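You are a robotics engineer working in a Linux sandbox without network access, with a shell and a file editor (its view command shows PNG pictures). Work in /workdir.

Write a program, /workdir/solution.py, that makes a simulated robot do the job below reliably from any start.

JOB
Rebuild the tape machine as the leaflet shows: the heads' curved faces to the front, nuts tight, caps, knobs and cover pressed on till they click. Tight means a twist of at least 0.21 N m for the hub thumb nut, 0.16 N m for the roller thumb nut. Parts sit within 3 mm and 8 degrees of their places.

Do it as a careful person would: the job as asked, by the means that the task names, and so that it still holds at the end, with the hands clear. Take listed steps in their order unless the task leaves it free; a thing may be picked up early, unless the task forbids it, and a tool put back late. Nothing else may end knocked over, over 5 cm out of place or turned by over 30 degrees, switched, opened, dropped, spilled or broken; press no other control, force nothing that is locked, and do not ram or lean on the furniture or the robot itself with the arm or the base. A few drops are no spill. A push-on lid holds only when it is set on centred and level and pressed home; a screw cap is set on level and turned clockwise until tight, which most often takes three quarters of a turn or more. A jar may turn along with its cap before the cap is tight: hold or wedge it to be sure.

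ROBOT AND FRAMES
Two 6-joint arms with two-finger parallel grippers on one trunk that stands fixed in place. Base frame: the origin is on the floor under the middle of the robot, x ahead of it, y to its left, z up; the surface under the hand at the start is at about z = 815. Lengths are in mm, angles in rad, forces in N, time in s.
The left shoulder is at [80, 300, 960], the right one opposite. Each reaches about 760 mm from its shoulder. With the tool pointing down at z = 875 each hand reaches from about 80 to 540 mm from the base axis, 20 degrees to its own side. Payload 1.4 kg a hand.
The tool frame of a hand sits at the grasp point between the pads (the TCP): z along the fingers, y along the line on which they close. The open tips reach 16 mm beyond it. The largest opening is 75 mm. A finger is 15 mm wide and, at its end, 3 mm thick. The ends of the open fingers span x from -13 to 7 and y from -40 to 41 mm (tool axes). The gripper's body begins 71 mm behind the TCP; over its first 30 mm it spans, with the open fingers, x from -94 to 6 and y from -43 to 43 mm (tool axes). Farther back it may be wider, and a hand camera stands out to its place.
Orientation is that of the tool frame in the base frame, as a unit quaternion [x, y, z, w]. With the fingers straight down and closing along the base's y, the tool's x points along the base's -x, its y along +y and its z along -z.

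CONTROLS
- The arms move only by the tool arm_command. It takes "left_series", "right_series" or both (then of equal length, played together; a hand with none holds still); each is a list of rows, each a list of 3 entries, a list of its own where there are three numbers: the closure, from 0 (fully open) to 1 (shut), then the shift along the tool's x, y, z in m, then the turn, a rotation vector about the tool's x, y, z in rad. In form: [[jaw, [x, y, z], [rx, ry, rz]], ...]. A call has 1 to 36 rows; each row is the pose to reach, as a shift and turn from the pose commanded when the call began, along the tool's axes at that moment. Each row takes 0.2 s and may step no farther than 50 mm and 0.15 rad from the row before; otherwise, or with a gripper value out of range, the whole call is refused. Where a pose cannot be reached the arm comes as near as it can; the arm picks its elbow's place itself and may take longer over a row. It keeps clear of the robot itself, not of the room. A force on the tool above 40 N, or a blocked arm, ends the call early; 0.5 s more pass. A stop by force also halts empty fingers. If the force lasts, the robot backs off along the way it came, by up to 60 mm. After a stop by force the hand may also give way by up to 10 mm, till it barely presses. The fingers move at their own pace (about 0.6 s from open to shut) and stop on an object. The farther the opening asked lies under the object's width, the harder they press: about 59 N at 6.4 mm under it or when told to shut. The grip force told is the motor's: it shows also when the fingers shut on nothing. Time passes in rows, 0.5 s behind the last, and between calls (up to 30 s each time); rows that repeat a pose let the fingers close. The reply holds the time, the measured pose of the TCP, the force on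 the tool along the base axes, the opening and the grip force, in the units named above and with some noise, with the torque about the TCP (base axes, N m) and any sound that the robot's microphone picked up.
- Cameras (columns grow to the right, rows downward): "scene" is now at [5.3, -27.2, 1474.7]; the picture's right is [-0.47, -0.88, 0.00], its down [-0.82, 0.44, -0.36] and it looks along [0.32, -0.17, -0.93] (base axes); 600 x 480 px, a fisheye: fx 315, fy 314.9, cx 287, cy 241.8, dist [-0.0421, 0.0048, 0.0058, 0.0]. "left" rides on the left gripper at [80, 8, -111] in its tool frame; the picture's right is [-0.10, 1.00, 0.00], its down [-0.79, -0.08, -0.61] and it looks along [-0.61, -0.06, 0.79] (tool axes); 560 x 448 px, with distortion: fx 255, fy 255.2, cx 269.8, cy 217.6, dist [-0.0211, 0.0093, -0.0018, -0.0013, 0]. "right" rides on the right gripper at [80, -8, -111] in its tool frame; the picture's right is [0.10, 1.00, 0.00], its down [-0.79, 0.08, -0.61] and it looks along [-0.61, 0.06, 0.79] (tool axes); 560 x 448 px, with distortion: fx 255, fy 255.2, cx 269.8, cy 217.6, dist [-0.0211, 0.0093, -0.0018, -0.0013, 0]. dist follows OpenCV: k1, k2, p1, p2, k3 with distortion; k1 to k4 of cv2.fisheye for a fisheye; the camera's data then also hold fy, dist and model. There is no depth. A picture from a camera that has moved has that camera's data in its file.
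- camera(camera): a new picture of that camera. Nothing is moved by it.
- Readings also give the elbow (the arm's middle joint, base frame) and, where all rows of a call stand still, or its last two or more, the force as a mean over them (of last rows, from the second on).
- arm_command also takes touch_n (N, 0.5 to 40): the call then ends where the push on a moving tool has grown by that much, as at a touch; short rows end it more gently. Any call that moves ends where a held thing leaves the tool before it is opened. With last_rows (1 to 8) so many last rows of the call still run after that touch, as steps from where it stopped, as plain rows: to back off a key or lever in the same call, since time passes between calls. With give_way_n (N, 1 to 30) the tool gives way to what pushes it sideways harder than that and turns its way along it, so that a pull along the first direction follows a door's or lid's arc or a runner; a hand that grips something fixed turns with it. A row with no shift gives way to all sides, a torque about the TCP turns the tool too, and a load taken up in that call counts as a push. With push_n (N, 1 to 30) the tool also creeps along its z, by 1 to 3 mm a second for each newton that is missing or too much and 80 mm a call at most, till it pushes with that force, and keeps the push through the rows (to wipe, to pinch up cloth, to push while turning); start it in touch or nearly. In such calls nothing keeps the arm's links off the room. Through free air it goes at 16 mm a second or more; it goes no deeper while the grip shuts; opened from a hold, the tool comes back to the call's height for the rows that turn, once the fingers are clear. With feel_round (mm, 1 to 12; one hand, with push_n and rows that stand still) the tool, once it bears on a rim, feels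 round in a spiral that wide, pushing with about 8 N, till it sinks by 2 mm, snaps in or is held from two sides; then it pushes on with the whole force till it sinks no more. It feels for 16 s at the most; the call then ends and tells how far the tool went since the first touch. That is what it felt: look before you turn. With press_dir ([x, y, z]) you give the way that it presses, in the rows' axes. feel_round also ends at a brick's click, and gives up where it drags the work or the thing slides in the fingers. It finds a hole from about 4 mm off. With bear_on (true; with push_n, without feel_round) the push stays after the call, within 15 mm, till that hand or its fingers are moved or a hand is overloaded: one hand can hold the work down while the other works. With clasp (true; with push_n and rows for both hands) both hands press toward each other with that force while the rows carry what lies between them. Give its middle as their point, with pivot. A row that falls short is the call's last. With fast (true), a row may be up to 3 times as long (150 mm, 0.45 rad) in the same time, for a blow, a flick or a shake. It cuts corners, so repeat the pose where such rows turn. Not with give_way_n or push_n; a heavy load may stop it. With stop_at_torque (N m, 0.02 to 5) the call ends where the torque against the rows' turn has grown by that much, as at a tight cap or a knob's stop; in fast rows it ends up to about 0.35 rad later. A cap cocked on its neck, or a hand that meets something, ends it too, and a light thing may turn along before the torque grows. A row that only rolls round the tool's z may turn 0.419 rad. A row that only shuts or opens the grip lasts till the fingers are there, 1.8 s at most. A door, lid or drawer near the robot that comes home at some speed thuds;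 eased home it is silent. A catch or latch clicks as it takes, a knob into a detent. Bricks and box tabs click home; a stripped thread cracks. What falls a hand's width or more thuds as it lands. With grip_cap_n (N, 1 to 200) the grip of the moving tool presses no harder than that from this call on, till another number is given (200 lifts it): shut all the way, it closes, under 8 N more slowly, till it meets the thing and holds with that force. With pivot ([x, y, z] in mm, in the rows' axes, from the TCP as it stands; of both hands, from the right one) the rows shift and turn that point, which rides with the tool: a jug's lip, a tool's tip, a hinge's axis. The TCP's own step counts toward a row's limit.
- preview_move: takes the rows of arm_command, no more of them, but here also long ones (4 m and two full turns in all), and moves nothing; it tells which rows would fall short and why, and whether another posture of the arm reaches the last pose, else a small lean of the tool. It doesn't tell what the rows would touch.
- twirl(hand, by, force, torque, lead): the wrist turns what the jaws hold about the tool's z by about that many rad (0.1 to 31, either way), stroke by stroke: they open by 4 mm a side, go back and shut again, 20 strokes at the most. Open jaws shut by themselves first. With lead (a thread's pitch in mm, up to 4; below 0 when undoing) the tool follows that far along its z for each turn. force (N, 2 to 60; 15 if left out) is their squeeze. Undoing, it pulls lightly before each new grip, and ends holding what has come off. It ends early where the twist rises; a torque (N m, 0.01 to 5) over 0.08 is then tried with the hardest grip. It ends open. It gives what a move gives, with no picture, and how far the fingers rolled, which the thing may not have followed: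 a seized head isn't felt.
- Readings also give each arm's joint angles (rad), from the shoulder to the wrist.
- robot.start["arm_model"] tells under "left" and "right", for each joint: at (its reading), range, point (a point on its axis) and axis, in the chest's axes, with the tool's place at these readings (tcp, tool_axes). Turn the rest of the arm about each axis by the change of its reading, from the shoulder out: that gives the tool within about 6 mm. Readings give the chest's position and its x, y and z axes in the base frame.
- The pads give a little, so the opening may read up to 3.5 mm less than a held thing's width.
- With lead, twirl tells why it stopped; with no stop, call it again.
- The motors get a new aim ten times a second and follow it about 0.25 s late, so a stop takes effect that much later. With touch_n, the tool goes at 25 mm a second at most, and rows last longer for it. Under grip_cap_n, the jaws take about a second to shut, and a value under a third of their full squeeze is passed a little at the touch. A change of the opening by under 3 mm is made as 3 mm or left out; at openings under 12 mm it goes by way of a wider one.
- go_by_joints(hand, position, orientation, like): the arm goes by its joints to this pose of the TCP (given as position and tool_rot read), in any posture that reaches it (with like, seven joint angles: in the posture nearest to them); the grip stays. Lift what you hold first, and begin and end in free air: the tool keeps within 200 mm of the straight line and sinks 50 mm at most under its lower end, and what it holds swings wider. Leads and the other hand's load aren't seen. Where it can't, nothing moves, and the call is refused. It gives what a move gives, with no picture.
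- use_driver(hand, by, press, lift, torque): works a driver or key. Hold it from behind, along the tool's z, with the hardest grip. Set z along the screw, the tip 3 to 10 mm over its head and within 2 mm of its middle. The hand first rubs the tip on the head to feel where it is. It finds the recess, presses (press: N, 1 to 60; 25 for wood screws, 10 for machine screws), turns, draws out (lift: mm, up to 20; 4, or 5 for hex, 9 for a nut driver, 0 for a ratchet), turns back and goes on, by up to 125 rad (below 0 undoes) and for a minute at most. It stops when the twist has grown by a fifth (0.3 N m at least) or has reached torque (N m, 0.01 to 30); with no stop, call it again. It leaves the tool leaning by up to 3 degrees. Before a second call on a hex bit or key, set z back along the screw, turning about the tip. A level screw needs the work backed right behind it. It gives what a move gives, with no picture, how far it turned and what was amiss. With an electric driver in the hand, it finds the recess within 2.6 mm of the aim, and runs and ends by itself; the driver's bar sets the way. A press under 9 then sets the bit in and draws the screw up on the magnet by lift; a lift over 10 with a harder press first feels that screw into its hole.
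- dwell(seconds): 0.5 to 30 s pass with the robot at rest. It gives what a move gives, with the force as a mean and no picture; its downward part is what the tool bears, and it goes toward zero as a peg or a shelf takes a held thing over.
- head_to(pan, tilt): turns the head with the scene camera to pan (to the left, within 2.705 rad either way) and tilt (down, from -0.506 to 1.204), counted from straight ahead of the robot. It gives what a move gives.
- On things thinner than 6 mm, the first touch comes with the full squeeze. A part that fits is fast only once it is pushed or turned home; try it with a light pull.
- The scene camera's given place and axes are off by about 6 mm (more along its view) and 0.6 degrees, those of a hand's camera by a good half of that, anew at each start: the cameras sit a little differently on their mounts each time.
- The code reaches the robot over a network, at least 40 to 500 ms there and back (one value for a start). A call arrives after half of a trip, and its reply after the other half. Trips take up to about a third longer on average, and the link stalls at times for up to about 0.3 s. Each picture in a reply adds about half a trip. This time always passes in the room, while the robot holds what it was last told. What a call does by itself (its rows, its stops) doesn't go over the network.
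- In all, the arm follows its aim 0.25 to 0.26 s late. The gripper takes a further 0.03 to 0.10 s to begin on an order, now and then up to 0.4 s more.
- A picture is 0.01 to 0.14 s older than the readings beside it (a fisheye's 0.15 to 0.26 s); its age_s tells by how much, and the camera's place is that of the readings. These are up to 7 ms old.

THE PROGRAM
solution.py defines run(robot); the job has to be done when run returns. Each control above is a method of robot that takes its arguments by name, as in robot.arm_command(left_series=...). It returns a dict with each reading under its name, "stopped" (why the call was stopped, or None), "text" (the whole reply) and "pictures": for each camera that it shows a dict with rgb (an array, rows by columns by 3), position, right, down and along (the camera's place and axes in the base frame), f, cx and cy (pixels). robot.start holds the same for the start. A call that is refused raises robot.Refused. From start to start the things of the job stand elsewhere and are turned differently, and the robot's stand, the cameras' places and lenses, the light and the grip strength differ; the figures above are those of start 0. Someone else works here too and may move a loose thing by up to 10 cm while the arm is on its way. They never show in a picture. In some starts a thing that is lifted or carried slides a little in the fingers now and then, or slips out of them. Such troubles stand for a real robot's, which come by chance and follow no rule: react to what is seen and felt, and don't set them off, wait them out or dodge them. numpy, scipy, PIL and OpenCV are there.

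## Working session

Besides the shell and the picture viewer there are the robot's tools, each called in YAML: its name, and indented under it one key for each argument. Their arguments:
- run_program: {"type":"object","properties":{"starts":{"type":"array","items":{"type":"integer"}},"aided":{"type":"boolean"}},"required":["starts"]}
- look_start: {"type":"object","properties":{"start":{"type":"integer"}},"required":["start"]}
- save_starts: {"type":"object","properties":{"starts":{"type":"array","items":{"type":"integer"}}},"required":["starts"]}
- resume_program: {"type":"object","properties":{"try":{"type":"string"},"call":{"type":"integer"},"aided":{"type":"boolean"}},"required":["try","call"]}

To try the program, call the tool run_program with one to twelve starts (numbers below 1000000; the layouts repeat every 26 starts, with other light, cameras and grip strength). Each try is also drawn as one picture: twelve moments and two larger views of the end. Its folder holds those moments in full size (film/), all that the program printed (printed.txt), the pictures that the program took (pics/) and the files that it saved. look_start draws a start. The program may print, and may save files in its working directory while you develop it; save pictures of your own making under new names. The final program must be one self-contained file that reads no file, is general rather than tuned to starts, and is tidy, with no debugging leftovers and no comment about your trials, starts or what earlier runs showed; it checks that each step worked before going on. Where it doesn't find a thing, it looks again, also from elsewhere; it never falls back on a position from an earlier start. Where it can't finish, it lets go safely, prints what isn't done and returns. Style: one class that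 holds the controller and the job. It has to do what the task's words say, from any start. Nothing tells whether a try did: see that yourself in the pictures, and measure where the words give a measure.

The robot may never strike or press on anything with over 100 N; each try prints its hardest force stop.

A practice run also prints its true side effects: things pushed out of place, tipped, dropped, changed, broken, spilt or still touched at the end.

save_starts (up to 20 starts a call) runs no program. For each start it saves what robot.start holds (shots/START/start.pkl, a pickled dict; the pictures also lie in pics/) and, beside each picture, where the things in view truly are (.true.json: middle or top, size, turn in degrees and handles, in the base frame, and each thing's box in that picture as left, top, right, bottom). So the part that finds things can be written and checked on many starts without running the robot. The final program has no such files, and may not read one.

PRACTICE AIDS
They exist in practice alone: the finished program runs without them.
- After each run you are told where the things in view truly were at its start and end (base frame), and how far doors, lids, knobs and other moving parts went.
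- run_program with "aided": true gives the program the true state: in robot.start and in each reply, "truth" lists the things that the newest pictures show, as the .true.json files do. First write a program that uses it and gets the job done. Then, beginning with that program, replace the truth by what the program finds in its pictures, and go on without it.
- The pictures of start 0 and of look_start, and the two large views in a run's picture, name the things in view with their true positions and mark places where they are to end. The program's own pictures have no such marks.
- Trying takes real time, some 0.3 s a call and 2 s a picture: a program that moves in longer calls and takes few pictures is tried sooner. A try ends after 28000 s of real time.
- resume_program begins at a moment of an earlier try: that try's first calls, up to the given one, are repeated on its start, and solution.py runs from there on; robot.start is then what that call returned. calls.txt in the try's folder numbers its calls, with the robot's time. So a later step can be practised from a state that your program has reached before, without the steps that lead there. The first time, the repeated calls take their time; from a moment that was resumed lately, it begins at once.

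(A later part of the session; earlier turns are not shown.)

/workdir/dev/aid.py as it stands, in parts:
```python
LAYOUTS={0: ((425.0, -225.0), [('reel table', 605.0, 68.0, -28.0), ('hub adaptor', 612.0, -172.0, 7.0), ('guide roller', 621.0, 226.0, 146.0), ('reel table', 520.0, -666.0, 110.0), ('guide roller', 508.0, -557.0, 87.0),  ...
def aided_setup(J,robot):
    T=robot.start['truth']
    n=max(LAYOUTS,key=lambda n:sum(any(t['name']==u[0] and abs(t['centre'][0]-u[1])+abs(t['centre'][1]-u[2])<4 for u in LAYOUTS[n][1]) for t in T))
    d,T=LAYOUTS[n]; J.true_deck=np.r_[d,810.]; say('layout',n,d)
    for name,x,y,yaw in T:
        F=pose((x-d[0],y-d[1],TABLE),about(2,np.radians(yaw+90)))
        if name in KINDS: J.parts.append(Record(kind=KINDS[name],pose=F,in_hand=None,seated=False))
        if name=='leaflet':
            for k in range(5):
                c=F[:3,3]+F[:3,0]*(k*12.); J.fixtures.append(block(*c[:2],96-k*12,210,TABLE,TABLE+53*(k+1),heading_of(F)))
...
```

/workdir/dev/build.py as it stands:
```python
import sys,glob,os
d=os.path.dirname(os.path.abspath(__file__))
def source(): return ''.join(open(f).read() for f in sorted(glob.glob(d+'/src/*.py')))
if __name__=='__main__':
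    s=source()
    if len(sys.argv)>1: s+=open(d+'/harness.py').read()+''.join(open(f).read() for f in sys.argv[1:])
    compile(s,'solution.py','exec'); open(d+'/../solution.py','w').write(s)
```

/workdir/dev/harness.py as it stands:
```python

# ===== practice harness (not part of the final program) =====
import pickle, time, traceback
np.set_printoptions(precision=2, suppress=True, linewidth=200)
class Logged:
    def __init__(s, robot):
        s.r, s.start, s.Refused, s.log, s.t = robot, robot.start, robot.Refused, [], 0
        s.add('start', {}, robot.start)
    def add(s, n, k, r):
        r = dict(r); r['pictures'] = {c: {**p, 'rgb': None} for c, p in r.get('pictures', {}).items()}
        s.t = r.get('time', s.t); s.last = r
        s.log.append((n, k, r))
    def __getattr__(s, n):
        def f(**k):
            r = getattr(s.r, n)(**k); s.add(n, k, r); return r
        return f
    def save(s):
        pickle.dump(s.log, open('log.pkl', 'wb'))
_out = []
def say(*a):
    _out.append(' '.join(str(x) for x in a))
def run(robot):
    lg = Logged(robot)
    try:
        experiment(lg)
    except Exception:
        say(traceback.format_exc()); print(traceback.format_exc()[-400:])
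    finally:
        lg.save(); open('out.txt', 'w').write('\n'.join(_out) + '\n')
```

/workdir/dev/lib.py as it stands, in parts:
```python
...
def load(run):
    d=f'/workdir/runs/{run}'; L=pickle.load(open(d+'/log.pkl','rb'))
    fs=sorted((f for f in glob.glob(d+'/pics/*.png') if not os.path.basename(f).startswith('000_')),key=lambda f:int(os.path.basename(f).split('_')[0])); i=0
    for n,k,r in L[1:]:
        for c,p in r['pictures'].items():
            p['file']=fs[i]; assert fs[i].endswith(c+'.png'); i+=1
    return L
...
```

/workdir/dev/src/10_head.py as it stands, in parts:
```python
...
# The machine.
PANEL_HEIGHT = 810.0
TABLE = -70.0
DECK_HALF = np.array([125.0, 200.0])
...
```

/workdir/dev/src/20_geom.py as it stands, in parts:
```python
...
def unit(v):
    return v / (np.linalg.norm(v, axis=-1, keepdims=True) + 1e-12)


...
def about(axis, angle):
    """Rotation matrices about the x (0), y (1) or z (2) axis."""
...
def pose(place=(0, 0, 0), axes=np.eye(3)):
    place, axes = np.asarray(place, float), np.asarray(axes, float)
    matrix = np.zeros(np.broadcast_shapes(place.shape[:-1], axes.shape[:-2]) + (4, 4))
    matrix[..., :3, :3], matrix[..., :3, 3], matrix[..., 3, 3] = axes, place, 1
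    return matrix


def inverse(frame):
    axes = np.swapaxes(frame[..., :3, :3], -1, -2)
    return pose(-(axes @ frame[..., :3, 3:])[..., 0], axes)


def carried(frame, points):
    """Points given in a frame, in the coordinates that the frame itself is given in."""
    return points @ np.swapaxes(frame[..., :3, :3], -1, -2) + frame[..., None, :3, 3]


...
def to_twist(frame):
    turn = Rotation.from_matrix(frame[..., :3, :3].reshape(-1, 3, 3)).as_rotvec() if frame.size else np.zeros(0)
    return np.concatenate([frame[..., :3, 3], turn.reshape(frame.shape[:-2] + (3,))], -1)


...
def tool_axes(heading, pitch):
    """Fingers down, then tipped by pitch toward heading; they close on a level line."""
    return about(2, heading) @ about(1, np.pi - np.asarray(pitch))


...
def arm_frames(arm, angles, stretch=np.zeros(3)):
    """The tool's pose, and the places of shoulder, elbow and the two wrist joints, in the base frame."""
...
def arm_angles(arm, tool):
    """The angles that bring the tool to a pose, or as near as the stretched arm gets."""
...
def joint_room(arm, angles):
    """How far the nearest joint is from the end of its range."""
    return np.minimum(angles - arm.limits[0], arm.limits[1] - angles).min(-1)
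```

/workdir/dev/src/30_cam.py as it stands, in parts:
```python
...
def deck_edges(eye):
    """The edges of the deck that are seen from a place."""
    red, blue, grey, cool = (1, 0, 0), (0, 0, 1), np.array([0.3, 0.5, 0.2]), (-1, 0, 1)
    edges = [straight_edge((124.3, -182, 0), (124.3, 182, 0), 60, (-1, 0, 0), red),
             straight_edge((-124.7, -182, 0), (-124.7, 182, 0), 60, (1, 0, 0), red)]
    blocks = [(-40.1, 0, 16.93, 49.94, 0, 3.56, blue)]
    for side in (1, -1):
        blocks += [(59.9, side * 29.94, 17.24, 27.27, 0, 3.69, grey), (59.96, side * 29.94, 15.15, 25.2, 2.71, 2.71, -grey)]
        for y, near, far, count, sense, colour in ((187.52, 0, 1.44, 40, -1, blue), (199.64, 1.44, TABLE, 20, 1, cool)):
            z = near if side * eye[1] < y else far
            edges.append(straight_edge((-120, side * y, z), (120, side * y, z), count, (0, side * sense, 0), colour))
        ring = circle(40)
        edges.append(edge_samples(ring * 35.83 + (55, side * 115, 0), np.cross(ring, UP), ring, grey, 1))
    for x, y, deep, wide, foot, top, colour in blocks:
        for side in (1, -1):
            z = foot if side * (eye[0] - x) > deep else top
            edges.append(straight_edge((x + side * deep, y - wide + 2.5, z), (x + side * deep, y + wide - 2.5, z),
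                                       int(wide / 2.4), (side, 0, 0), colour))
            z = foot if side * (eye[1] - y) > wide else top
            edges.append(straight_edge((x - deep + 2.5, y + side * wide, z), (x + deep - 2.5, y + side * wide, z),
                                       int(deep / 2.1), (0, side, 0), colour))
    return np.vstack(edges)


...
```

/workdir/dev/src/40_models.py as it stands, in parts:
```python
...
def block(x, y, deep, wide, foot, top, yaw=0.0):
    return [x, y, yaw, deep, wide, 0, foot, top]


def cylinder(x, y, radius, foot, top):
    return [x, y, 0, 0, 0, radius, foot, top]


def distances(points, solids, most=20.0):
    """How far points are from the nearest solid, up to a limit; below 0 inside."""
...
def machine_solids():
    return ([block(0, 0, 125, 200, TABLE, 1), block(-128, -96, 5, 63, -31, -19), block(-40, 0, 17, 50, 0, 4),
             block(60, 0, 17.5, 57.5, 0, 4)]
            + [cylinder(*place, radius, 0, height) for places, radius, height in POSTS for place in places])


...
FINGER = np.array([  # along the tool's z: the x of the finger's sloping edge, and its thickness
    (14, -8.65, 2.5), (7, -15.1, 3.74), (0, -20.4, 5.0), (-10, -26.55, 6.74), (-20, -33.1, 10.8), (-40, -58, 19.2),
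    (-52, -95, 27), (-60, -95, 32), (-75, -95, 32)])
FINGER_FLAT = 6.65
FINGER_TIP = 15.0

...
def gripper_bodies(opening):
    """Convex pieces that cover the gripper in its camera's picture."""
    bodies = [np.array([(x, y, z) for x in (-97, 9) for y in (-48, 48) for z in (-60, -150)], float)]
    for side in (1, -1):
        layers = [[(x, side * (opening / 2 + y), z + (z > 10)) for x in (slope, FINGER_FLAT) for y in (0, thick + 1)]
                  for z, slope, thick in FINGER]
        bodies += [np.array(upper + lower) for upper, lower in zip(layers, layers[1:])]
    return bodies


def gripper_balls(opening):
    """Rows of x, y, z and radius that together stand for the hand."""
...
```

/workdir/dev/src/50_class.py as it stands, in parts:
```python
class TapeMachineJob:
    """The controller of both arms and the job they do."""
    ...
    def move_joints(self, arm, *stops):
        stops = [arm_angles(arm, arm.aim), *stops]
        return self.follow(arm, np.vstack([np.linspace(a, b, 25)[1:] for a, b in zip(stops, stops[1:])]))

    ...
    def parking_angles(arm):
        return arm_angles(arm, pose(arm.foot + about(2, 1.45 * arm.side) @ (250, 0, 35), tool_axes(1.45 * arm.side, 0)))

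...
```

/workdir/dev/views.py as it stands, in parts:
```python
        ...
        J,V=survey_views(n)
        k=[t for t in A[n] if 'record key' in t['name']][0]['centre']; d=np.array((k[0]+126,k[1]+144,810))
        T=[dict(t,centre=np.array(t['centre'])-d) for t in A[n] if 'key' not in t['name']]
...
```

```bash
cd /workdir; cut -c1-230 runs/012_start12/out.txt | head -75; ls runs/012_start12/pics | grep png | tr '\n' ' '
```

```text
layout 12 (425.0, -75.0)
left (424, 428) 1
left (336, 342) 2
left (313, 314) 3
[ 2.93 -2.54 -2.17  0.   -0.    0.  ]
 touch 0 aim 19.1 tip [7.03 8.67] [ 3.  -1.4  0.6]
 touch 1 aim 17.6 tip [5.34 6.94] [ 0.7 -0.4  0.5]
 touch 2 aim 16.1 tip [2.65 4.2 ] [-1.6  3.6  0.3]
 touch 3 aim 14.6 tip [2.35 3.89] [-1.1  1.5  0.9]
 touch 4 aim 13.1 tip [2.15 3.72] [ 0.8 -1.   2.1]
 touch 5 aim 11.6 tip [2.25 3.79] [ 1.4 -2.1  3.3]
 touch 6 aim 10.1 tip [2.15 3.69] [ 2.2 -2.5  3.3]
 touch 7 aim 8.6 tip [2.15 3.69] [ 3.2 -4.2  3.6]
 tip by camera [1.83 3.39]
right (409, 415) 1
right (356, 360) 2
right (399, 405) 3
[ 3.98 -2.13 -0.16 -0.    0.    0.  ]
 touch 0 aim 20.4 tip [7.11 8.75] [2.9 4.  0. ]
 touch 1 aim 18.9 tip [5.24 6.84] [-0.3  0.2  0.2]
 touch 2 aim 17.4 tip [3.43 5.06] [0.1 0.8 1.9]
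 touch 3 aim 15.9 tip [2.3 3.9] [ 0.3 -0.5  0.8]
 touch 4 aim 14.4 tip [1.66 3.29] [0.2 0.  1.6]
 touch 5 aim 12.9 tip [1.66 3.29] [1.1 0.8 2.9]
 touch 6 aim 11.4 tip [1.46 3.09] [1.7 0.8 3.1]
 touch 7 aim 9.9 tip [1.46 3.09] [0.5 1.  4.4]
 tip by camera [2.15 3.78]
== erase head 88.5 50 True ('left', (0.0, 0.1), np.float64(10.999984422348895), np.float64(7.541153394780014))
 measure False [ 3.31 -3.46 -5.16  0.01] 76 86
 down miss [1.56 0.4  3.11] aim-tool [-0.44 -1.05 -1.4 ]
 again False [ 0.45  0.03 -1.07 -0.01] 72 76 [ 0.05 -0.53 -0.98]
 grip 23.2 59.9 None
 held (253, 260) [ 1.86  0.39 -1.7   0.02 -0.01  0.  ] 68 87 sd [0.4  0.12 0.44] err [ 1.48  1.57  0.08  0.02 -0.    0.01] (array([-0.48, -3.57,  6.42]), -90.0, 0)
 held (249, 257) [ 0.17  0.05 -0.1   0.   -0.    0.01] 67 87 sd [0.41 0.13 0.46] err [-0.61 -1.55 -0.   -0.   -0.    0.  ] (array([-1.39, -3.45,  6.5 ]), -91.0, 1)
 held (244, 254) [-0.06  0.13  0.08  0.    0.   -0.  ] 67 87 sd [0.41 0.14 0.46] err [-0.2   0.41 -1.03  0.01  0.01  0.  ] (array([-0.8 , -3.41,  6.53]), -91.0, 1)
 down 4.0 [ 1.1  -1.47  8.6 ] [ 8.4 -7.7  0.2] None  []
 seated [ 0.05  0.01 -0.03 -0.   -0.    0.  ] [ 1.19 -0.97  7.31] (array([ 0. , -4. , 14.5]), -91.0, 1)
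 after [-3.23  1.6  -0.1  -0.04] 30 85 (array([53. , -2. ,  0.5]), -90.0, 180)
== record head 130.3 79 True ('left', (0.0, 0.2), np.float64(10.999998752392358), np.float64(2.899990222195889))
 measure False [-3.91  2.16 -5.03 -0.  ] 70 86
 down miss [ 0.64  0.18 -1.18] aim-tool [-0.15  0.01 -1.18]
 again False [ 0.97 -0.12 -0.79 -0.  ] 61 74 [0.24 0.1  0.42]
 grip 23.2 59.8 None
 held (254, 272) [ 1.36  0.62 -1.01  0.02  0.03  0.01] 68 87 sd [0.45 0.1  0.43] err [0.3  0.39 0.38 0.02 0.04 0.01] (array([-0.3 , -3.39,  6.12]), -90.0, 1)
 held (262, 282) [-0.03 -0.1  -0.01 -0.01  0.    0.  ] 71 87 sd [0.46 0.1  0.4 ] err [ 0.09 -1.04  3.36 -0.01 -0.    0.01] (array([-1.09, -2.96,  6.14]), -91.0, 2)
 held (256, 276) [ 0.05 -0.03 -0.05 -0.01  0.   -0.01] 70 87 sd [0.49 0.12 0.42] err [ 0.35 -0.94 -1.23 -0.01  0.   -0.01] (array([-1.35, -3.06,  6.73]), -91.0, 2)
 held (261, 279) [ 0.04 -0.05 -0.05 -0.01  0.   -0.  ] 69 87 sd [0.48 0.12 0.41] err [-0.73 -0.6  -0.23 -0.    0.   -0.  ] (array([-1.27, -3.4 ,  6.73]), -91.0, 1)
 down 4.0 [-1.45  0.94  4.83] [ 1.5 -2.2  0. ] None  []
 down 1.0 [-1.14  0.83  2.03] [ 0.5 -0.6  0.5] None  []
 down -2 [-1.23  0.65  0.23] [ 1.5 -1.7  1.3] None  []
 seated [-0.07  0.1   0.08  0.    0.    0.  ] [-1.68  0.14 -0.02] (array([-2. , -3. ,  6.5]), -91.0, 1)
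 after [-1.25 -0.1  -0.32 -0.01] 62 86 (array([-2. , -3. ,  5.5]), -91.0, 0)
== playback head 184.2 117 True ('left', (0.0, 0.3), np.float64(8.688936273317049), np.float64(2.900186199167674))
 measure True [-6.2   3.57 -0.35  0.  ] 59 87
 down miss [-0.5  0.   0. ] aim-tool [ 0.53  0.31 -2.6 ]
 again True [-1.92  0.11 -0.47 -0.  ] 45 88 [-0.46 -0.98 -2.05]
 grip 23.0 59.3 None
 held (221, 271) [-0.79  0.36  2.09 -0.04 -0.08 -0.05] 46 88 sd [0.75 0.15 0.51] err [-1.67  0.09  7.9  -0.03 -0.07 -0.05] (array([ 3.67, -3.09, -6.4 ]), -91.0, 2)
 held (247, 273) [-1.25  0.58  3.35  0.03 -0.1  -0.01] 38 86 sd [0.74 0.15 0.58] err [-1.19  0.36 11.8  -0.01 -0.12 -0.01] (array([  4.19,  -5.36, -10.3 ]), -88.0, 5)
 held None [-0.61 -0.36  2.15  0.   -0.07  0.1 ] 39 107 sd [0.54 0.1  0.61] err [-5.05  6.25  8.61 -0.05 -0.1   0.12] (array([ 9.05, -8.25, -6.11]), -86.0, 10)
 held (110, 152) [ 1.66 -1.24 -7.08  0.03  0.1  -0.  ] 47 107 sd [0.55 0.11 0.61] err [-65.86  58.51 -10.86   0.15   0.27  -0.01] (array([ 5.86, -6.51,  1.36]), -95.0, 9)
 down 4.0 [-27.91  53.08   4.09] [-8.5 11.7 16.2] None  []
 down 1.0 [-27.9   52.88   4.09] [-4.7  7.1 18.5] None  []
 down -2 [-27.92  52.7    3.7 ] [-8.3  9.9 18. ] None  []
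 seated [ 3.88 -0.97 -3.62  0.01 -0.15 -0.03] [-25.98  58.06   1.02] (array([-24. ,  53. ,   4.5]), -95.0, 21)
 after [-4.52  0.93 -0.26 -0.11] 13 60 (array([-37. ,  35. ,   0.5]), -107.0, 0)
== pinch roller 236.8 152 True ('right', (None, -0.2), np.float64(4.168567075819257), np.float64(7.001107166874135))
 measure True [-2.28 -2.44 -0.33  0.  ] 77 133
 down miss [-0.86 -1.36 61.04] aim-tool [   0.36    4.02 -191.54]
 again True [ 0.12 -0.3  -0.28 -0.  ] 74 133 [-2.05 -1.93 60.9 ]
 grip 0.0 46.4 None
Traceback (most recent call last):
  File "solution.py", line 993, in run
    experiment(lg)
    ~~~~~~~~~~^^^^
000_left.png 000_right.png 000_scene.png 006_scene.png 009_left.png 011_left.png 014_left.png 016_left.png 030_left.png 035_right.png 038_right.png 040_right.png 043_right.png 059_right.png 064_left.png 074_left.png 079_left.png 085_left.png 091_left.png 094_left.png 097_left.png 100_left.png 107_left.png 111_left.png 117_left.png 123_left.png 129_left.png 138_left.png 141_left.png 144_left.png 147_left.png 152_left.png 157_left.png 163_left.png 168_left.png 177_left.png 181_left.png 185_right.png 195_right.png 
```

```bash
cd /workdir/dev; cat > show.py <<'E'
from lib import *
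import sys
L=pickle.load(open(f'/workdir/runs/{sys.argv[1]}/log.pkl','rb'))
for i in range(int(sys.argv[2]),int(sys.argv[3])+1):
    n,k,r=L[i]; h='left' if 'left_series' in k or k.get('hand')=='left' else 'right'
    extra=[l for l in r['text'].split('\n') if not any(l.startswith(p) for p in('time','left_','right_','chest','head pan','truth'))]
    print(i,n,{a:(len(b) if 'series' in a else b) for a,b in k.items()},r.get('time'),r.get(h+'_position'),r.get(h+'_contact_force'),r.get(h+'_moment'),r.get(h+'_gripper_width'),r['stopped'],' | '.join(extra)[:int(sys.argv[4]) if len(sys.argv)>4 else 300])
E
python3 show.py 012_start12 152 159; cut -c1-200 ../runs/012_start18/out.txt | sed -n '13,14p;25,60p'
```

```text
152 arm_command {'left_series': 23} 243.1 [88.0, 544.1, 971.6] [2.4, 0.9, -2.3] [0.07, 0.01, 0.09] 30.0 None left joints allow a turn about the tool's z of: [2.094, -2.094] | stops so far: 1, the hardest at 40 N
153 arm_command {'right_series': 33} 250.0 [261.8, -253.9, 835.1] [-0.4, -0.3, 1.4] [0.0, 0.05, -0.04] 42.0 None right hand out of reach, approached as far as the arm can: row 30 (row 30: the arm would meet the robot's body; short by 5.0 mm and 0.0 rad) | right joints allow a turn about the tool's z of: [4.189, -0.175] | stops so far: 1, the hardest at 40 N
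154 camera {'camera': 'right'} None None None None None None taken
155 arm_command {'right_series': 5} 252.0 [262.1, -253.3, 832.1] [0.2, 0.1, 0.0] [-0.02, 0.06, -0.02] 42.0 None right hand out of reach, approached as far as the arm can: row 2 (row 2: the arm would meet the robot's body; short by 11.0 mm and 0.0 rad) | right joints allow a turn about the tool's z of: [4.189, -0.175] | stops so far: 1, the hardest at 40 N
156 arm_command {'right_series': 4} 253.1 [262.1, -253.3, 832.1] [0.7, -0.4, 1.0] [0.01, 0.05, -0.02] 42.0 None right hand out of reach, approached as far as the arm can: row 1 (row 1: the arm would meet the robot's body; short by 6.0 mm and 0.0 rad) | right joints allow a turn about the tool's z of: [4.189, -0.175] | stops so far: 1, the hardest at 40 N
157 arm_command {'right_series': 4} 254.1 [262.1, -253.3, 832.1] [0.0, -0.4, 1.3] [0.02, 0.02, 0.01] 42.0 None right hand out of reach, approached as far as the arm can: row 1 (row 1: the arm would meet the robot's body; short by 6.0 mm and 0.0 rad) | right joints allow a turn about the tool's z of: [4.189, -0.175] | stops so far: 1, the hardest at 40 N
158 arm_command {'right_series': 4} 255.2 [262.1, -253.3, 832.1] [0.1, -1.2, 0.3] [0.01, 0.01, -0.01] 42.0 None right hand out of reach, approached as far as the arm can: row 1 (row 1: the arm would meet the robot's body; short by 6.0 mm and 0.0 rad) | right joints allow a turn about the tool's z of: [4.189, -0.175] | stops so far: 1, the hardest at 40 N
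159 arm_command {'right_series': 7} 256.3 [262.0, -253.3, 832.1] [0.0, -0.8, 1.0] [0.01, 0.05, -0.03] 42.0 None right hand out of reach, approached as far as the arm can: row 1 (row 1: the arm would meet the robot's body; short by 6.0 mm and 0.0 rad) | right joints allow a turn about the tool's z of: [4.189, -0.175] | stops so far: 1, the hardest at 40 N
 touch 7 aim 10.3 tip [1.5  3.23] [-1.6  1.5  4.1]
 tip by camera [2.06 3.82]
 touch 6 aim 13.1 tip [0.49 2.19] [ 0.3 -0.4  0.5]
 touch 7 aim 11.6 tip [0.12 1.81] [-0.2 -0.8  4.2]
 tip by camera [1.35 3.05]
== erase head 85.2 49 True ('left', (0.0, -0.1), np.float64(5.407629041095191), np.float64(7.5412461594525855))
 measure True [-4.27 -1.42 -0.56 -0.  ] 72 84
 down miss [0.09 1.21 0.46] aim-tool [-0.1   0.78 -0.96]
 again False [ 1.01  0.1  -4.13  0.  ] 75 84 [0.13 1.56 0.04]
 grip 23.1 50.5 None
 held (218, 224) [ 2.11 -0.61 -5.   -0.   -0.01  0.01] 70 84 sd [0.33 0.1  0.55] err [ 4.03  0.01 -0.18  0.   -0.02  0.01] (array([-0.03, -3.01,  6.68]), -90.0, 1)
 held (218, 224) [ 0.44 -0.15 -0.56  0.01 -0.    0.  ] 70 84 sd [0.32 0.11 0.56] err [ 0.14 -0.66 -1.25  0.01 -0.    0.  ] (array([-0.14, -3.34,  6.75]), -90.0, 1)
 held (225, 231) [ 1.08  0.05 -1.28  0.02 -0.02  0.01] 73 84 sd [0.35 0.1  0.57] err [ 0.59 -2.    1.24  0.01 -0.02  0.01] (array([-1.59, -3.  ,  8.26]), -90.0, 1)
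 held (225, 229) [ 0.73 -0.15 -1.07 -0.01 -0.02 -0.01] 89 104 sd [0.34 0.08 0.55] err [ 0.52  0.25 -2.   -0.01 -0.01 -0.01] (array([-2.52, -2.25,  9.5 ]), -91.0, 3)
 down 4.0 [-0.53  0.36  6.28] [ 0.4 -0.1  0. ] None  []
 down 1.0 [-0.83  1.07  4.4 ] [ 0.2 -0.5  2.8] None  []
 down -2 [-0.03  0.24  3.87] [ 4.  -1.8  5. ] None  []
 seated [ 0.03 -0.01 -0.01 -0.   -0.01 -0.  ] [-1.11  0.95  4.69] (array([-3. , -2. , 14.5]), -90.0, 3)
 after [-2.51 -0.19  0.33  0.01] 94 104 (array([-2. , -3. ,  5.5]), -90.0, 0)
== record head 140.9 87 True ('right', (0.0, 0.1), np.float64(9.77356017357333), np.float64(2.904153472319255))
 measure False [-3.46 -1.64  0.5  -0.09] 18 96
 down miss [ -4.63 -18.22  29.41] aim-tool [  0.49   5.08 -31.29]
 again False [-3.47 -5.2  -1.5  -0.17] 34 71 [ -4.75 -19.5   29.69]
 grip 0.0 38.7 None
 held None [-1.34 -4.54 -0.25 -0.01  0.05  0.01] 20 108 sd [0.73 0.39 1.41] err [-121.07  191.15  -56.08    0.07    0.03   -3.05] (array([ -4.93,  -5.15, -30.42]), 101.0, 0)
 held None [-0.48 -3.43 -0.84 -0.03  0.05  0.03] 22 108 sd [0.83 0.43 1.39] err [-124.43  185.1   -59.51    0.2     0.07   -2.87] (array([ -1.57,   0.9 , -26.99]), 101.0, 0)
 held None [-0.18  3.88 -0.14 -0.01  0.    0.01] 13 108 sd [1.39 0.31 1.51] err [-134.33  186.73  -58.74    0.24    0.07   -2.83] (array([  8.33,  -0.73, -27.76]), 101.0, 0)
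 held None [-1.07 -1.71 -0.87  0.03  0.02 -0.  ] 10 108 sd [1.28 0.6  1.42] err [-145.42  194.06  -54.65    0.31    0.03   -2.8 ] (array([ 19.42,  -8.06, -31.85]), 101.0, 0)
 down 4.0 [-147.86  191.32  -19.55] [-0.8  1.2 -1.5] None  []
 down 1.0 [-146.11  189.94    0.81] [ -3.  -12.7  -1.9] None  []
 down -2 [-144.18  189.35   -2.91] [ 2.3 11.5  1.5] None  []
 seated [-0.18  2.58 -0.03  0.03  0.02 -0.07] [-142.74  184.85   -3.46] (array([-126. ,  186. ,  -74.5]), 101.0, 0)
 after [0. 0. 0. 0.] 0 0 (array([-126. ,  186. ,  -74.5]), 101.0, 0)
== playback head 220.9 148 True ('left', (0.0, 0.3), np.float64(7.02472009059565), np.float64(2.897119082444714))
 measure False [0. 0. 0. 0.] 0 0
 down miss [-222.32  238.06  188.58] aim-tool [  38.3  -513.4  -707.87]
 again False [0. 0. 0. 0.] 0 0 [-222.38  237.99  188.  ]
 grip 0.0 36.7 None
```

```bash
cd /workdir/dev; python3 show.py 012_start18 87 97 260 | grep -i reach | cut -c1-330 | head -3
python3 - <<'E'
s=open('src/10_head.py').read()
s=s.replace("PANEL_HEIGHT = 810.0","PANEL_HEIGHT = 815.0").replace("TABLE = -70.0","TABLE = -75.0")
open('src/10_head.py','w').write(s)
s=open('src/30_cam.py').read()
s=s.replace("(199.64, 1.44, TABLE, 20, 1, cool)","(199.64, 1.44, TABLE + 5, 20, 1, cool)")
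open('src/30_cam.py','w').write(s)
s=open('src/40_models.py').read()
s=s.replace('''    (14, -8.65, 2.5), (7, -15.1, 3.74), (0, -20.4, 5.0), (-10, -26.55, 6.74), (-20, -33.1, 10.8), (-40, -58, 19.2),
''','''    (12.2, -8.65, 2.5), (5.2, -15.1, 3.74), (-1.8, -20.4, 5.0), (-11.8, -26.55, 6.74), (-21.8, -33.1, 10.8), (-41.8, -58, 19.2),
''').replace("FINGER_TIP = 15.0","FINGER_TIP = 15.2").replace("z + (z > 10))","z + 3 * (z > 10))").replace("block(-128, -96, 5, 63, -31, -19)","block(-126, -93, 5, 63, -36, -24)")
open('src/40_models.py','w').write(s)
s=open('aid.py').read()
s=s.replace("d,T=LAYOUTS[n]; J.true_deck=np.r_[d,810.]","d,T=LAYOUTS[n]; d=(d[0]-1,d[1]-3); J.true_deck=np.r_[d,815.]")
open('aid.py','w').write(s)
s=open('views.py').read()
s=s.replace("d=np.array((k[0]+126,k[1]+144,810))","d=np.array((k[0]+125,k[1]+141,815))")
open('views.py','w').write(s)
E
cat > e4.py <<'E'
def experiment(robot):
    J=TapeMachineJob(robot)
    J.move_joints(J.arms['left'],J.parking_angles(J.arms['left']))
    a=J.arms['right']; J.move_joints(a,arm_angles(a,pose((400,-250,980),tool_axes(0,0.1))))
    res=[]
    def prev(poses,jaw=0.5):
        rows=[[jaw,(t[:3]/1000).tolist(),t[3:].tolist()] for t in to_twist(inverse(a.aim)@np.array(poses))]
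        return robot.preview_move(right_series=rows)['text']
    for y in (-250,-30,-480):
      for z in (755,820,880):
        for h,p in ((0,0),(0,.5),(0,-.3),(1.57,0),(2.0,0),(-1.2,0),(0.8,0.5),(1.57,-0.3)):
            if y!=-250 and z!=755: continue
            R=tool_axes(h,p); xs=np.arange(400,120,-8.)
            t=prev([pose((400,y,900),R)]+[pose((x,y,z),R) for x in xs])
            res.append((y,z,h,p,t)); say(y,z,h,p,t[:330].replace('\n',' | '))
E
python3 build.py aid.py e4.py
```

```text
95 arm_command {'right_series': 5} 162.9 [241.8, 259.6, 815.5] [-0.8, -1.0, 1.8] [-0.03, -0.01, 0.01] 31.7 None right hand out of reach, approached as far as the arm can: row 2 (row 2: the arm would meet the robot's body; short by 8.0 mm and 0.0 rad) | right joints allow a turn about the tool's z of: [0.0, 0.0]
96 arm_command {'right_series': 5} 163.9 [241.4, 259.7, 815.7] [-1.0, -0.9, 0.2] [0.02, -0.01, -0.02] 31.7 None right hand out of reach, approached as far as the arm can: row 1 (row 1: the arm would meet the robot's body; short by 4.0 mm and 0.0 rad) | right joints allow a turn about the tool's z of: [0.0, 0.0]
97 arm_command {'right_series': 5} 164.9 [241.4, 259.7, 815.7] [-0.8, -0.8, 0.5] [0.0, -0.02, 0.01] 31.7 None right hand out of reach, approached as far as the arm can: row 1 (row 1: the arm would meet the robot's body; short by 4.0 mm and 0.0 rad) | right joints allow a turn about the tool's z of: [0.0, 0.0]
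```

run_program:
  starts: [2]

```text
start 2: the program ran to its end; ended at 12 s after 42 calls; force stops 0; side effects: none; picture: runs/013_start2/film.png
truly, at the start (base frame, mm): reel table middle [512.0, -80.0, 747.0], turned 25.0 degrees; hub adaptor middle [409.0, 302.0, 753.0], turned 154.0 degrees; guide roller middle [184.0, 133.0, 750.0], turned 154.0 degrees; reel table middle [513.0, -222.0, 747.0], turned 64.0 degrees; hub adaptor middle [439.0, -400.0, 753.0], turned 98.0 degrees; guide roller middle [520.0, -556.0, 750.0], turned 4.0 degrees; erase head middle [206.0, 190.0, 751.0], turned -122.0 degrees; record head middle [261.0, 203.0, 751.0], turned -64.0 degrees; playback head middle [294.0, 93.0, 751.0], turned -122.0 degrees; capstan sleeve middle [169.0, 14.0, 752.0], turned -9.0 degrees; hub thumb nut middle [415.0, 149.0, 748.0], turned -79.0 degrees; roller cap middle [281.0, 298.0, 747.0], turned -102.0 degrees; level knob middle [193.0, 236.0, 750.0], turned 103.0 degrees; hub thumb nut middle [296.0, -446.0, 748.0], turned -86.0 degrees; roller cap middle [381.0, -536.0, 747.0], turned -86.0 degrees; level knob middle [375.0, -396.0, 750.0], turned -98.0 degrees
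truly, at the end (base frame, mm): reel table middle [512.0, -80.0, 747.0], turned 25.0 degrees; hub adaptor middle [409.0, 302.0, 753.0], turned 154.0 degrees; guide roller middle [184.0, 133.0, 750.0], turned 154.0 degrees; reel table middle [513.0, -222.0, 747.0], turned 64.0 degrees; hub adaptor middle [439.0, -400.0, 753.0], turned 98.0 degrees; guide roller middle [520.0, -556.0, 750.0], turned 4.0 degrees; erase head middle [206.0, 190.0, 751.0], turned -122.0 degrees; record head middle [261.0, 203.0, 751.0], turned -64.0 degrees; playback head middle [294.0, 93.0, 751.0], turned -122.0 degrees; capstan sleeve middle [169.0, 14.0, 752.0], turned -9.0 degrees; hub thumb nut middle [415.0, 149.0, 748.0], turned -79.0 degrees; roller cap middle [281.0, 298.0, 747.0], turned -102.0 degrees; level knob middle [193.0, 236.0, 750.0], turned 103.0 degrees; hub thumb nut middle [296.0, -446.0, 748.0], turned -86.0 degrees; roller cap middle [381.0, -536.0, 747.0], turned -86.0 degrees; level knob middle [375.0, -396.0, 750.0], turned -98.0 degrees
```

```bash
cd /workdir; head -3 runs/013_start2/out.txt; cut -c1-150 runs/013_start2/out.txt | tail -n +4 | head -8
```

```text
-250 755 0 0 right hand would fall short: row 27, 28, 29, 30, 31, 32, 33, 34, 35, 36 (row 27: the arm would meet the robot's body; short by 4.0 mm and 0.0 rad; no clear posture reaches the last pose from here)
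-250 755 0 0.5 right hand would fall short: row 14, 15, 16, 17, 18, 19, 20, 21, 22, 23, 24, 25, 26, 27, 28, 29, 30, 31, 32, 33, 34, 35, 36 (row 14: the arm would meet the robot's body; short by 9.0 mm and 0.0 rad; no clear posture reaches the last pose from here)
-250 755 0 -0.3 right hand would fall short: row 33, 34, 35, 36 (row 33: the arm would meet the robot's body; short by 6.0 mm and 0.0 rad; no clear posture reaches the last pose from here)
-250 755 1.57 0 right hand would fall short: row 25, 26, 27, 28, 29, 30, 31, 32, 33, 34, 35, 36 (row 25: the arm would meet the robot's body; short by
-250 755 2.0 0 right hand would fall short: row 20, 21, 22, 23, 24, 25, 26, 27, 28, 29, 30, 31, 32, 33, 34, 35, 36 (row 20: the arm would meet the rob
-250 755 -1.2 0 right hand would fall short: row 25, 26, 27, 28, 29, 30, 31, 32, 33, 34, 35, 36 (row 25: the arm would meet the robot's body; short by
-250 755 0.8 0.5 right hand would fall short: row 20, 21, 22, 23, 24, 25, 26, 27, 28, 29, 30, 31, 32, 33, 34, 35, 36 (row 20: the arm would meet the r
-250 755 1.57 -0.3 right hand would fall short: row 25, 26, 27, 28, 29, 30, 31, 32, 33, 34, 35, 36 (row 25: the arm would meet the robot's body; short
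-250 820 0 0 right hand would fall short: row 26, 27, 28, 29, 30, 31, 32, 33, 34, 35, 36 (row 26: the arm would meet the robot's body; short by 10.0 m
-250 820 0 0.5 right hand would fall short: row 22, 23, 24, 25, 26, 27, 28, 29, 30, 31, 32, 33, 34, 35, 36 (row 22: the arm would meet the robot's bod
-250 820 0 -0.3 right hand would fall short: row 30, 31, 32, 33, 34, 35, 36 (row 30: the arm would meet the robot's body; short by 3.0 mm and 0.0 rad;
```

```bash
cd /workdir/dev; cat > t18.py <<'E'
from lib import *
import re
for l in open('/workdir/runs/013_start2/out.txt'):
    y,z,h,p=map(float,l.split()[:4]); m=re.search(r'\(row (\d+): ([^;]*); short by ([\d.]+)',l)
    if not m: print(y,z,h,p,l[20:90].strip()); continue
    x=400-8*(int(m[1])-2)+float(m[3]); T=pose((x,y,z),tool_axes(h,p)); B=gripper_balls(37.5); P=carried(T,B[:,:3])
    d=distances(P,[block(0,0,145,420,700,853)],200)-B[:,3]; i=np.argmin(d)
    print(y,z,h,p,m[2][-12:],'x',x,'gap %.0f'%d[i],B[i],'| no cam: %.0f'%d[:-3].min())
E
python3 t18.py
```

```text
-250.0 755.0 0.0 0.0 robot's body x 204.0 gap -3 [  80.    0. -115.   20.] | no cam: 51
-250.0 755.0 0.0 0.5 robot's body x 313.0 gap 23 [  80.    0. -115.   20.] | no cam: 109
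-250.0 755.0 0.0 -0.3 robot's body x 158.0 gap 2 [ 6.65 18.75 15.2   0.  ] | no cam: 2
-250.0 755.0 1.57 0.0 robot's body x 226.0 gap 30 [  6.65  50.75 -62.     0.  ] | no cam: 30
-250.0 755.0 2.0 0.0 robot's body x 259.0 gap 28 [-95.    50.75 -62.     0.  ] | no cam: 28
-250.0 755.0 -1.2 0.0 robot's body x 223.0 gap 28 [  6.65 -50.75 -62.     0.  ] | no cam: 28
-250.0 755.0 0.8 0.5 robot's body x 267.0 gap 15 [  80.    0. -115.   20.] | no cam: 57
-250.0 755.0 1.57 -0.3 robot's body x 226.0 gap 30 [  6.65  50.75 -62.     0.  ] | no cam: 30
-250.0 820.0 0.0 0.0 robot's body x 218.0 gap 62 [  80.    0. -115.   20.] | no cam: 66
-250.0 820.0 0.0 0.5 robot's body x 250.0 gap 10 [  80.    0. -115.   20.] | no cam: 68
-250.0 820.0 0.0 -0.3 robot's body x 179.0 gap 23 [ 6.65 18.75 15.2   0.  ] | no cam: 23
-250.0 820.0 1.57 0.0 robot's body x 218.0 gap 33 [  6.65  45.75 -52.     0.  ] | no cam: 33
-250.0 820.0 2.0 0.0 robot's body x 237.0 gap 22 [-95.    45.75 -52.     0.  ] | no cam: 22
-250.0 820.0 -1.2 0.0 robot's body x 218.0 gap 34 [  6.65 -45.75 -52.     0.  ] | no cam: 34
-250.0 820.0 0.8 0.5 robot's body x 225.0 gap 10 [  80.    0. -115.   20.] | no cam: 26
-250.0 820.0 1.57 -0.3 robot's body x 227.0 gap 31 [-95.    50.75 -62.     0.  ] | no cam: 31
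-250.0 880.0 0.0 0.0 robot's body x 206.0 gap 56 [ 6.65 18.75 15.2   0.  ] | no cam: 56
-250.0 880.0 0.0 0.5 robot's body x 267.0 gap 70 [  80.    0. -115.   20.] | no cam: 113
-250.0 880.0 0.0 -0.3 robot's body x 165.0 gap 17 [ 6.65 18.75 15.2   0.  ] | no cam: 17
-250.0 880.0 1.57 0.0 robot's body x 175.0 gap 15 [ 6.65 21.25 15.2   0.  ] | no cam: 15
-250.0 880.0 2.0 0.0 robot's body x 179.0 gap 16 [-8.65 21.25 15.2   0.  ] | no cam: 16
-250.0 880.0 -1.2 0.0 robot's body x 181.0 gap 18 [  6.65 -21.25  15.2    0.  ] | no cam: 18
-250.0 880.0 0.8 0.5 robot's body x 199.0 gap 40 [ 6.65 22.53  5.    0.  ] | no cam: 40
-250.0 880.0 1.57 -0.3 robot's body x 145.0 gap 10 [-8.65 18.75 15.2   0.  ] | no cam: 10
-30.0 755.0 0.0 0.0 robot's body x 170.0 gap -3 [  80.    0. -115.   20.] | no cam: 17
-30.0 755.0 0.0 0.5 robot's body x 313.0 gap 23 [  80.    0. -115.   20.] | no cam: 109
-30.0 755.0 0.0 -0.3 he shoulder) x 489.0 gap 164 [ -44.    0. -125.   36.] | no cam: 164
-30.0 755.0 1.57 0.0 robot's body x 226.0 gap 30 [  6.65  50.75 -62.     0.  ] | no cam: 30
-30.0 755.0 2.0 0.0 robot's body x 259.0 gap 28 [-95.    50.75 -62.     0.  ] | no cam: 28
-30.0 755.0 -1.2 0.0 he shoulder) x 239.0 gap 44 [  6.65 -50.75 -62.     0.  ] | no cam: 44
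-30.0 755.0 0.8 0.5 robot's body x 267.0 gap 15 [  80.    0. -115.   20.] | no cam: 57
-30.0 755.0 1.57 -0.3 he shoulder) x 465.0 gap 164 [ -44.    0. -125.   36.] | no cam: 164
-480.0 755.0 0.0 0.0 robot's body x 170.0 gap 21 [  6.65  50.75 -62.     0.  ] | no cam: 21
-480.0 755.0 0.0 0.5 robot's body x 199.0 gap 16 [  6.65  50.75 -74.     0.  ] | no cam: 16
-480.0 755.0 0.0 -0.3 he shoulder) x 440.0 gap 164 [ -44.    0. -125.   36.] | no cam: 164
-480.0 755.0 1.57 0.0 he shoulder) x 312.0 gap 116 [-61.12  50.75 -62.     0.  ] | no cam: 116
-480.0 755.0 2.0 0.0 he shoulder) x 440.0 gap 164 [ -44.    0. -125.   36.] | no cam: 164
-480.0 755.0 -1.2 0.0 robot's body x 133.0 gap -3 [  80.    0. -115.   20.] | no cam: 44
-480.0 755.0 0.8 0.5 robot's body x 204.0 gap 33 [-44.17  50.75 -74.     0.  ] | no cam: 33
-480.0 755.0 1.57 -0.3 he shoulder) x 232.0 gap 36 [-44.17  50.75 -62.     0.  ] | no cam: 36
```

```bash
cd /workdir/dev; cat > e4.py <<'E'
import re
def experiment(robot):
    J=TapeMachineJob(robot)
    J.move_joints(J.arms['left'],J.parking_angles(J.arms['left']))
    a=J.arms['right']; J.move_joints(a,arm_angles(a,pose((400,-250,980),tool_axes(0,0.1))))
    res=[]; rng=np.random.default_rng(1)
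    while len(res)<900:
        y=rng.uniform(-560,330); z=rng.choice([756,756,756,790,830,870,910]); p=rng.uniform(-0.35,0.9); lean=rng.choice([0,0,0,.2,-.2])
        sw=np.arctan2(y+300,160); h=sw+rng.uniform(-2,2); R=tool_axes(h,p)@about(0,lean); jaw=rng.choice([0.7,0.5,0.2])
        if rng.random()<0.6: P=[pose((x,y,z),R) for x in np.linspace(rng.uniform(330,380),130,33)]
        else:
            x=rng.uniform(150,300); P=[pose((x,y,zz),R) for zz in np.linspace(980,752,33)]
        P=np.array(P); q=arm_angles(a,P); ok=joint_room(a,q)>0.05
        if not ok[:12].all(): continue
        n=33 if ok.all() else np.argmin(ok); P=P[:n]
        q0=arm_angles(a,a.aim); qq=arm_angles(a,pose((*P[0,:2,3],980),R))
        poses=np.concatenate([arm_frames(a,np.linspace(q0,qq,4)[1:])[0],P])
        rows=[[jaw,(t[:3]/1000).tolist(),t[3:].tolist()] for t in to_twist(inverse(a.aim)@poses)]
        try: t=robot.r.preview_move(right_series=rows)['text']
        except robot.Refused as e: say(e); continue
        res.append((jaw,poses,t))
    pickle.dump((res,vars(a)),open('prev.pkl','wb'))
E
python3 build.py aid.py e4.py
```

```text
(no output)
```

run_program:
  starts: [9]

```text
start 9: the program ran to its end; ended at 296 s after 902 calls; force stops 0; side effects: none; picture: runs/014_start9/film.png
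truly, at the start (base frame, mm): reel table middle [492.0, 503.0, 747.0], turned -26.0 degrees; hub adaptor middle [635.0, 248.0, 753.0], turned 143.0 degrees; hub adaptor middle [419.0, -561.0, 753.0], turned 176.0 degrees; guide roller middle [729.0, -244.0, 750.0], turned 28.0 degrees; record head middle [379.0, 218.0, 751.0], turned -71.0 degrees; playback head middle [446.0, 206.0, 751.0], turned -69.0 degrees; capstan sleeve middle [367.0, 136.0, 752.0], turned -43.0 degrees; pinch roller middle [581.0, -488.0, 750.0], turned -163.0 degrees; hub thumb nut middle [433.0, 273.0, 748.0], turned 122.0 degrees; level knob middle [385.0, 363.0, 750.0], turned -148.0 degrees; hub thumb nut middle [471.0, -271.0, 748.0], turned 29.0 degrees; roller cap middle [539.0, -350.0, 747.0], turned 90.0 degrees; level knob middle [461.0, -408.0, 750.0], turned -70.0 degrees; head cover middle [397.0, -384.0, 757.0], turned -90.0 degrees; roller thumb nut middle [485.0, -341.0, 748.0], turned -20.0 degrees; tape machine deck rewind key middle [399.0, -73.0, 785.0], slid to -0.0 (shut 0.0, open 2.0)
truly, at the end (base frame, mm): reel table middle [492.0, 503.0, 747.0], turned -26.0 degrees; hub adaptor middle [635.0, 248.0, 753.0], turned 143.0 degrees; hub adaptor middle [419.0, -561.0, 753.0], turned 176.0 degrees; guide roller middle [729.0, -244.0, 750.0], turned 28.0 degrees; erase head middle [533.0, 321.0, 751.0], turned 77.0 degrees; record head middle [379.0, 218.0, 751.0], turned -71.0 degrees; playback head middle [446.0, 206.0, 751.0], turned -69.0 degrees; capstan sleeve middle [367.0, 136.0, 752.0], turned -43.0 degrees; pinch roller middle [581.0, -488.0, 750.0], turned -163.0 degrees; hub thumb nut middle [433.0, 273.0, 748.0], turned 122.0 degrees; roller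 cap middle [633.0, 372.0, 747.0], turned -165.0 degrees; level knob middle [385.0, 363.0, 750.0], turned -148.0 degrees; hub thumb nut middle [471.0, -271.0, 748.0], turned 29.0 degrees; roller cap middle [539.0, -350.0, 747.0], turned 90.0 degrees; level knob middle [461.0, -408.0, 750.0], turned -70.0 degrees; head cover middle [397.0, -384.0, 757.0], turned -90.0 degrees
truly, parts that move: tape machine deck rewind key slides from 0 (shut) to 2 (open) mm: -0 at the start, -0 to -0 on the way, -0 at the end; tape machine deck record key slides from 0 (shut) to 2 (open) mm: -0 at the start, -0 to -0 on the way, -0 at the end
```

```bash
cd /workdir/dev; cat > t19.py <<'E'
from lib import *
import re,collections
from scipy.optimize import least_squares
res,a=pickle.load(open('/workdir/runs/014_start9/prev.pkl','rb')); a=Record(**a)
B=[];cnt=collections.Counter(); OK=[]
for jaw,P,t in res:
    m=re.search(r'\(row (\d+): ([^;]*); short by ([\d.]+)',t)
    cnt[m[2][:50] if m else t[:50]]+=1
    if m and 'body' in m[2] and int(m[1])>4:
        i=int(m[1])-1; step=np.linalg.norm(P[i,:3,3]-P[i-1,:3,3]); T=P[i].copy(); T[:3,3]+=unit(P[i-1,:3,3]-P[i,:3,3])*min(float(m[3]),step+3)
        B.append((75*(1-jaw),T))
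print(cnt.most_common(6),len(B))
T=np.array([b[1] for b in B]); op=np.array([b[0] for b in B]); J=arm_frames(a,arm_angles(a,T))[1]
GB={o:gripper_balls(o) for o in set(op)}
G=np.array([GB[o] for o in op]); P=np.einsum('nij,npj->npi',T[:,:3,:3],G[...,:3])+T[:,None,:3,3]; Z=G[0,:,2]; Rr=G[0,:,3]
groups={'tip':(Rr==0)&(Z>-13),'mid':(Rr==0)&(Z<=-13)&(Z>-45),'base':(Rr==0)&(Z<=-45),'body':(Rr==14)&(G[0,:,0]<0),'motor':Rr==36}
names=['front','foot','top','wide','shx','shr','shtop',*groups,'camx','camz','camr','wristr']
x0=np.array([145,798,853,420,60,50,960,15,20,25,25,20,80,-110,35,50.]); sd=np.array([.1,30,.1,30,10,30,40,20,20,20,20,20,30,30,30,20.])
def parts(x):
    d=dict(zip(names,x)); S=[block(0,0,d['front'],d['wide'],d['foot'],d['top']),cylinder(d['shx'],-300,d['shr'],800,d['shtop']),cylinder(d['shx'],300,d['shr'],800,d['shtop'])]
    D=distances(P,S,150)-Rr
    cam=distances(carried(T,np.array([[d['camx'],-8,d['camz']]]))[:,0],S,200)-d['camr']
    return np.array([D[:,g].min(1)-d[k] for k,g in groups.items()]+[cam,distances(J[:,2:],S,200).min(1)-d['wristr']])
f=least_squares(lambda x:np.r_[parts(x).min(0)/2,(x-x0)/sd],x0,loss='cauchy',diff_step=1e-3)
print(dict(zip(names,f.x.round(0).tolist()))); p=parts(f.x); r=p.min(0); w=p.argmin(0)
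for k,n in enumerate([*groups,'cam','wrist']):
    if (w==k).any(): print(n,(w==k).sum(),np.percentile(r[w==k],[2,10,50,90,98]))
i=np.argsort(-r)[:14]
for k in i: print(r[k].round(),w[k],T[k,:3,3].round(),T[k,:3,2],T[k,:3,0])
E
OMP_NUM_THREADS=1 python3 t19.py
```

```text
[("the arm would meet the robot's body", 516), ('every row is in reach', 187), ('joint 4 at its end (1 is at the shoulder)', 155), ("the arm can't take that pose from this posture", 38), ('the arm is stretched', 3), ('the arm would meet the other arm', 1)] 513
{'front': 145.0, 'foot': 820.0, 'top': 853.0, 'wide': 411.0, 'shx': 63.0, 'shr': 35.0, 'shtop': 1007.0, 'tip': 21.0, 'mid': 26.0, 'base': 29.0, 'body': 28.0, 'motor': 20.0, 'camx': 81.0, 'camz': -133.0, 'camr': 36.0, 'wristr': 50.0}
tip 87 [-15.26 -13.62  -0.05  14.65  20.53]
mid 39 [-11.46  -7.93   0.85  16.48  23.12]
base 193 [-12.34 -10.91  -0.53   9.29  15.62]
body 25 [-17.83 -11.95   0.61  13.46  18.42]
motor 1 [0. 0. 0. 0. 0.]
cam 168 [-12.52  -4.73   0.18   6.43  13.73]
25.0 1 [ 205. -449.  842.] [ 0.09  0.29 -0.95] [0.3  0.91 0.3 ]
24.0 0 [205. 157. 870.] [-0.09  0.57 -0.82] [ 0.13 -0.81 -0.57]
22.0 1 [ 200. -453.  830.] [ 0.08  0.28 -0.96] [0.25 0.92 0.29]
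22.0 0 [ 202. -276.  870.] [ 0.07  0.12 -0.99] [-0.47 -0.87 -0.14]
21.0 5 [ 233. -415.  872.] [ 0.7  -0.06 -0.71] [-0.67  0.26 -0.69]
20.0 1 [ 200. -273.  870.] [ 0.15  0.23 -0.96] [-0.51 -0.81 -0.28]
20.0 0 [133.  51. 910.] [ 0.59  0.17 -0.79] [-0.76 -0.22 -0.62]
20.0 3 [ 179. -241.  910.] [ 0.15 -0.22 -0.96] [-0.55  0.79 -0.27]
19.0 0 [204. -92. 870.] [-0.03  0.06 -1.  ] [ 0.52 -0.85 -0.07]
19.0 2 [210. -63. 830.] [-0.32  0.68 -0.65] [ 0.12 -0.66 -0.74]
18.0 2 [ 263. -462.  814.] [ 0.02 -0.21 -0.98] [ 0.9   0.44 -0.08]
17.0 5 [ 146. -367.  910.] [-0.13  0.16 -0.98] [-0.62  0.75  0.21]
17.0 1 [211. 186. 830.] [-0.34  0.5  -0.79] [ 0.44 -0.66 -0.61]
17.0 5 [ 201. -282.  830.] [-0.18  0.05 -0.98] [-0.95  0.26  0.19]
```

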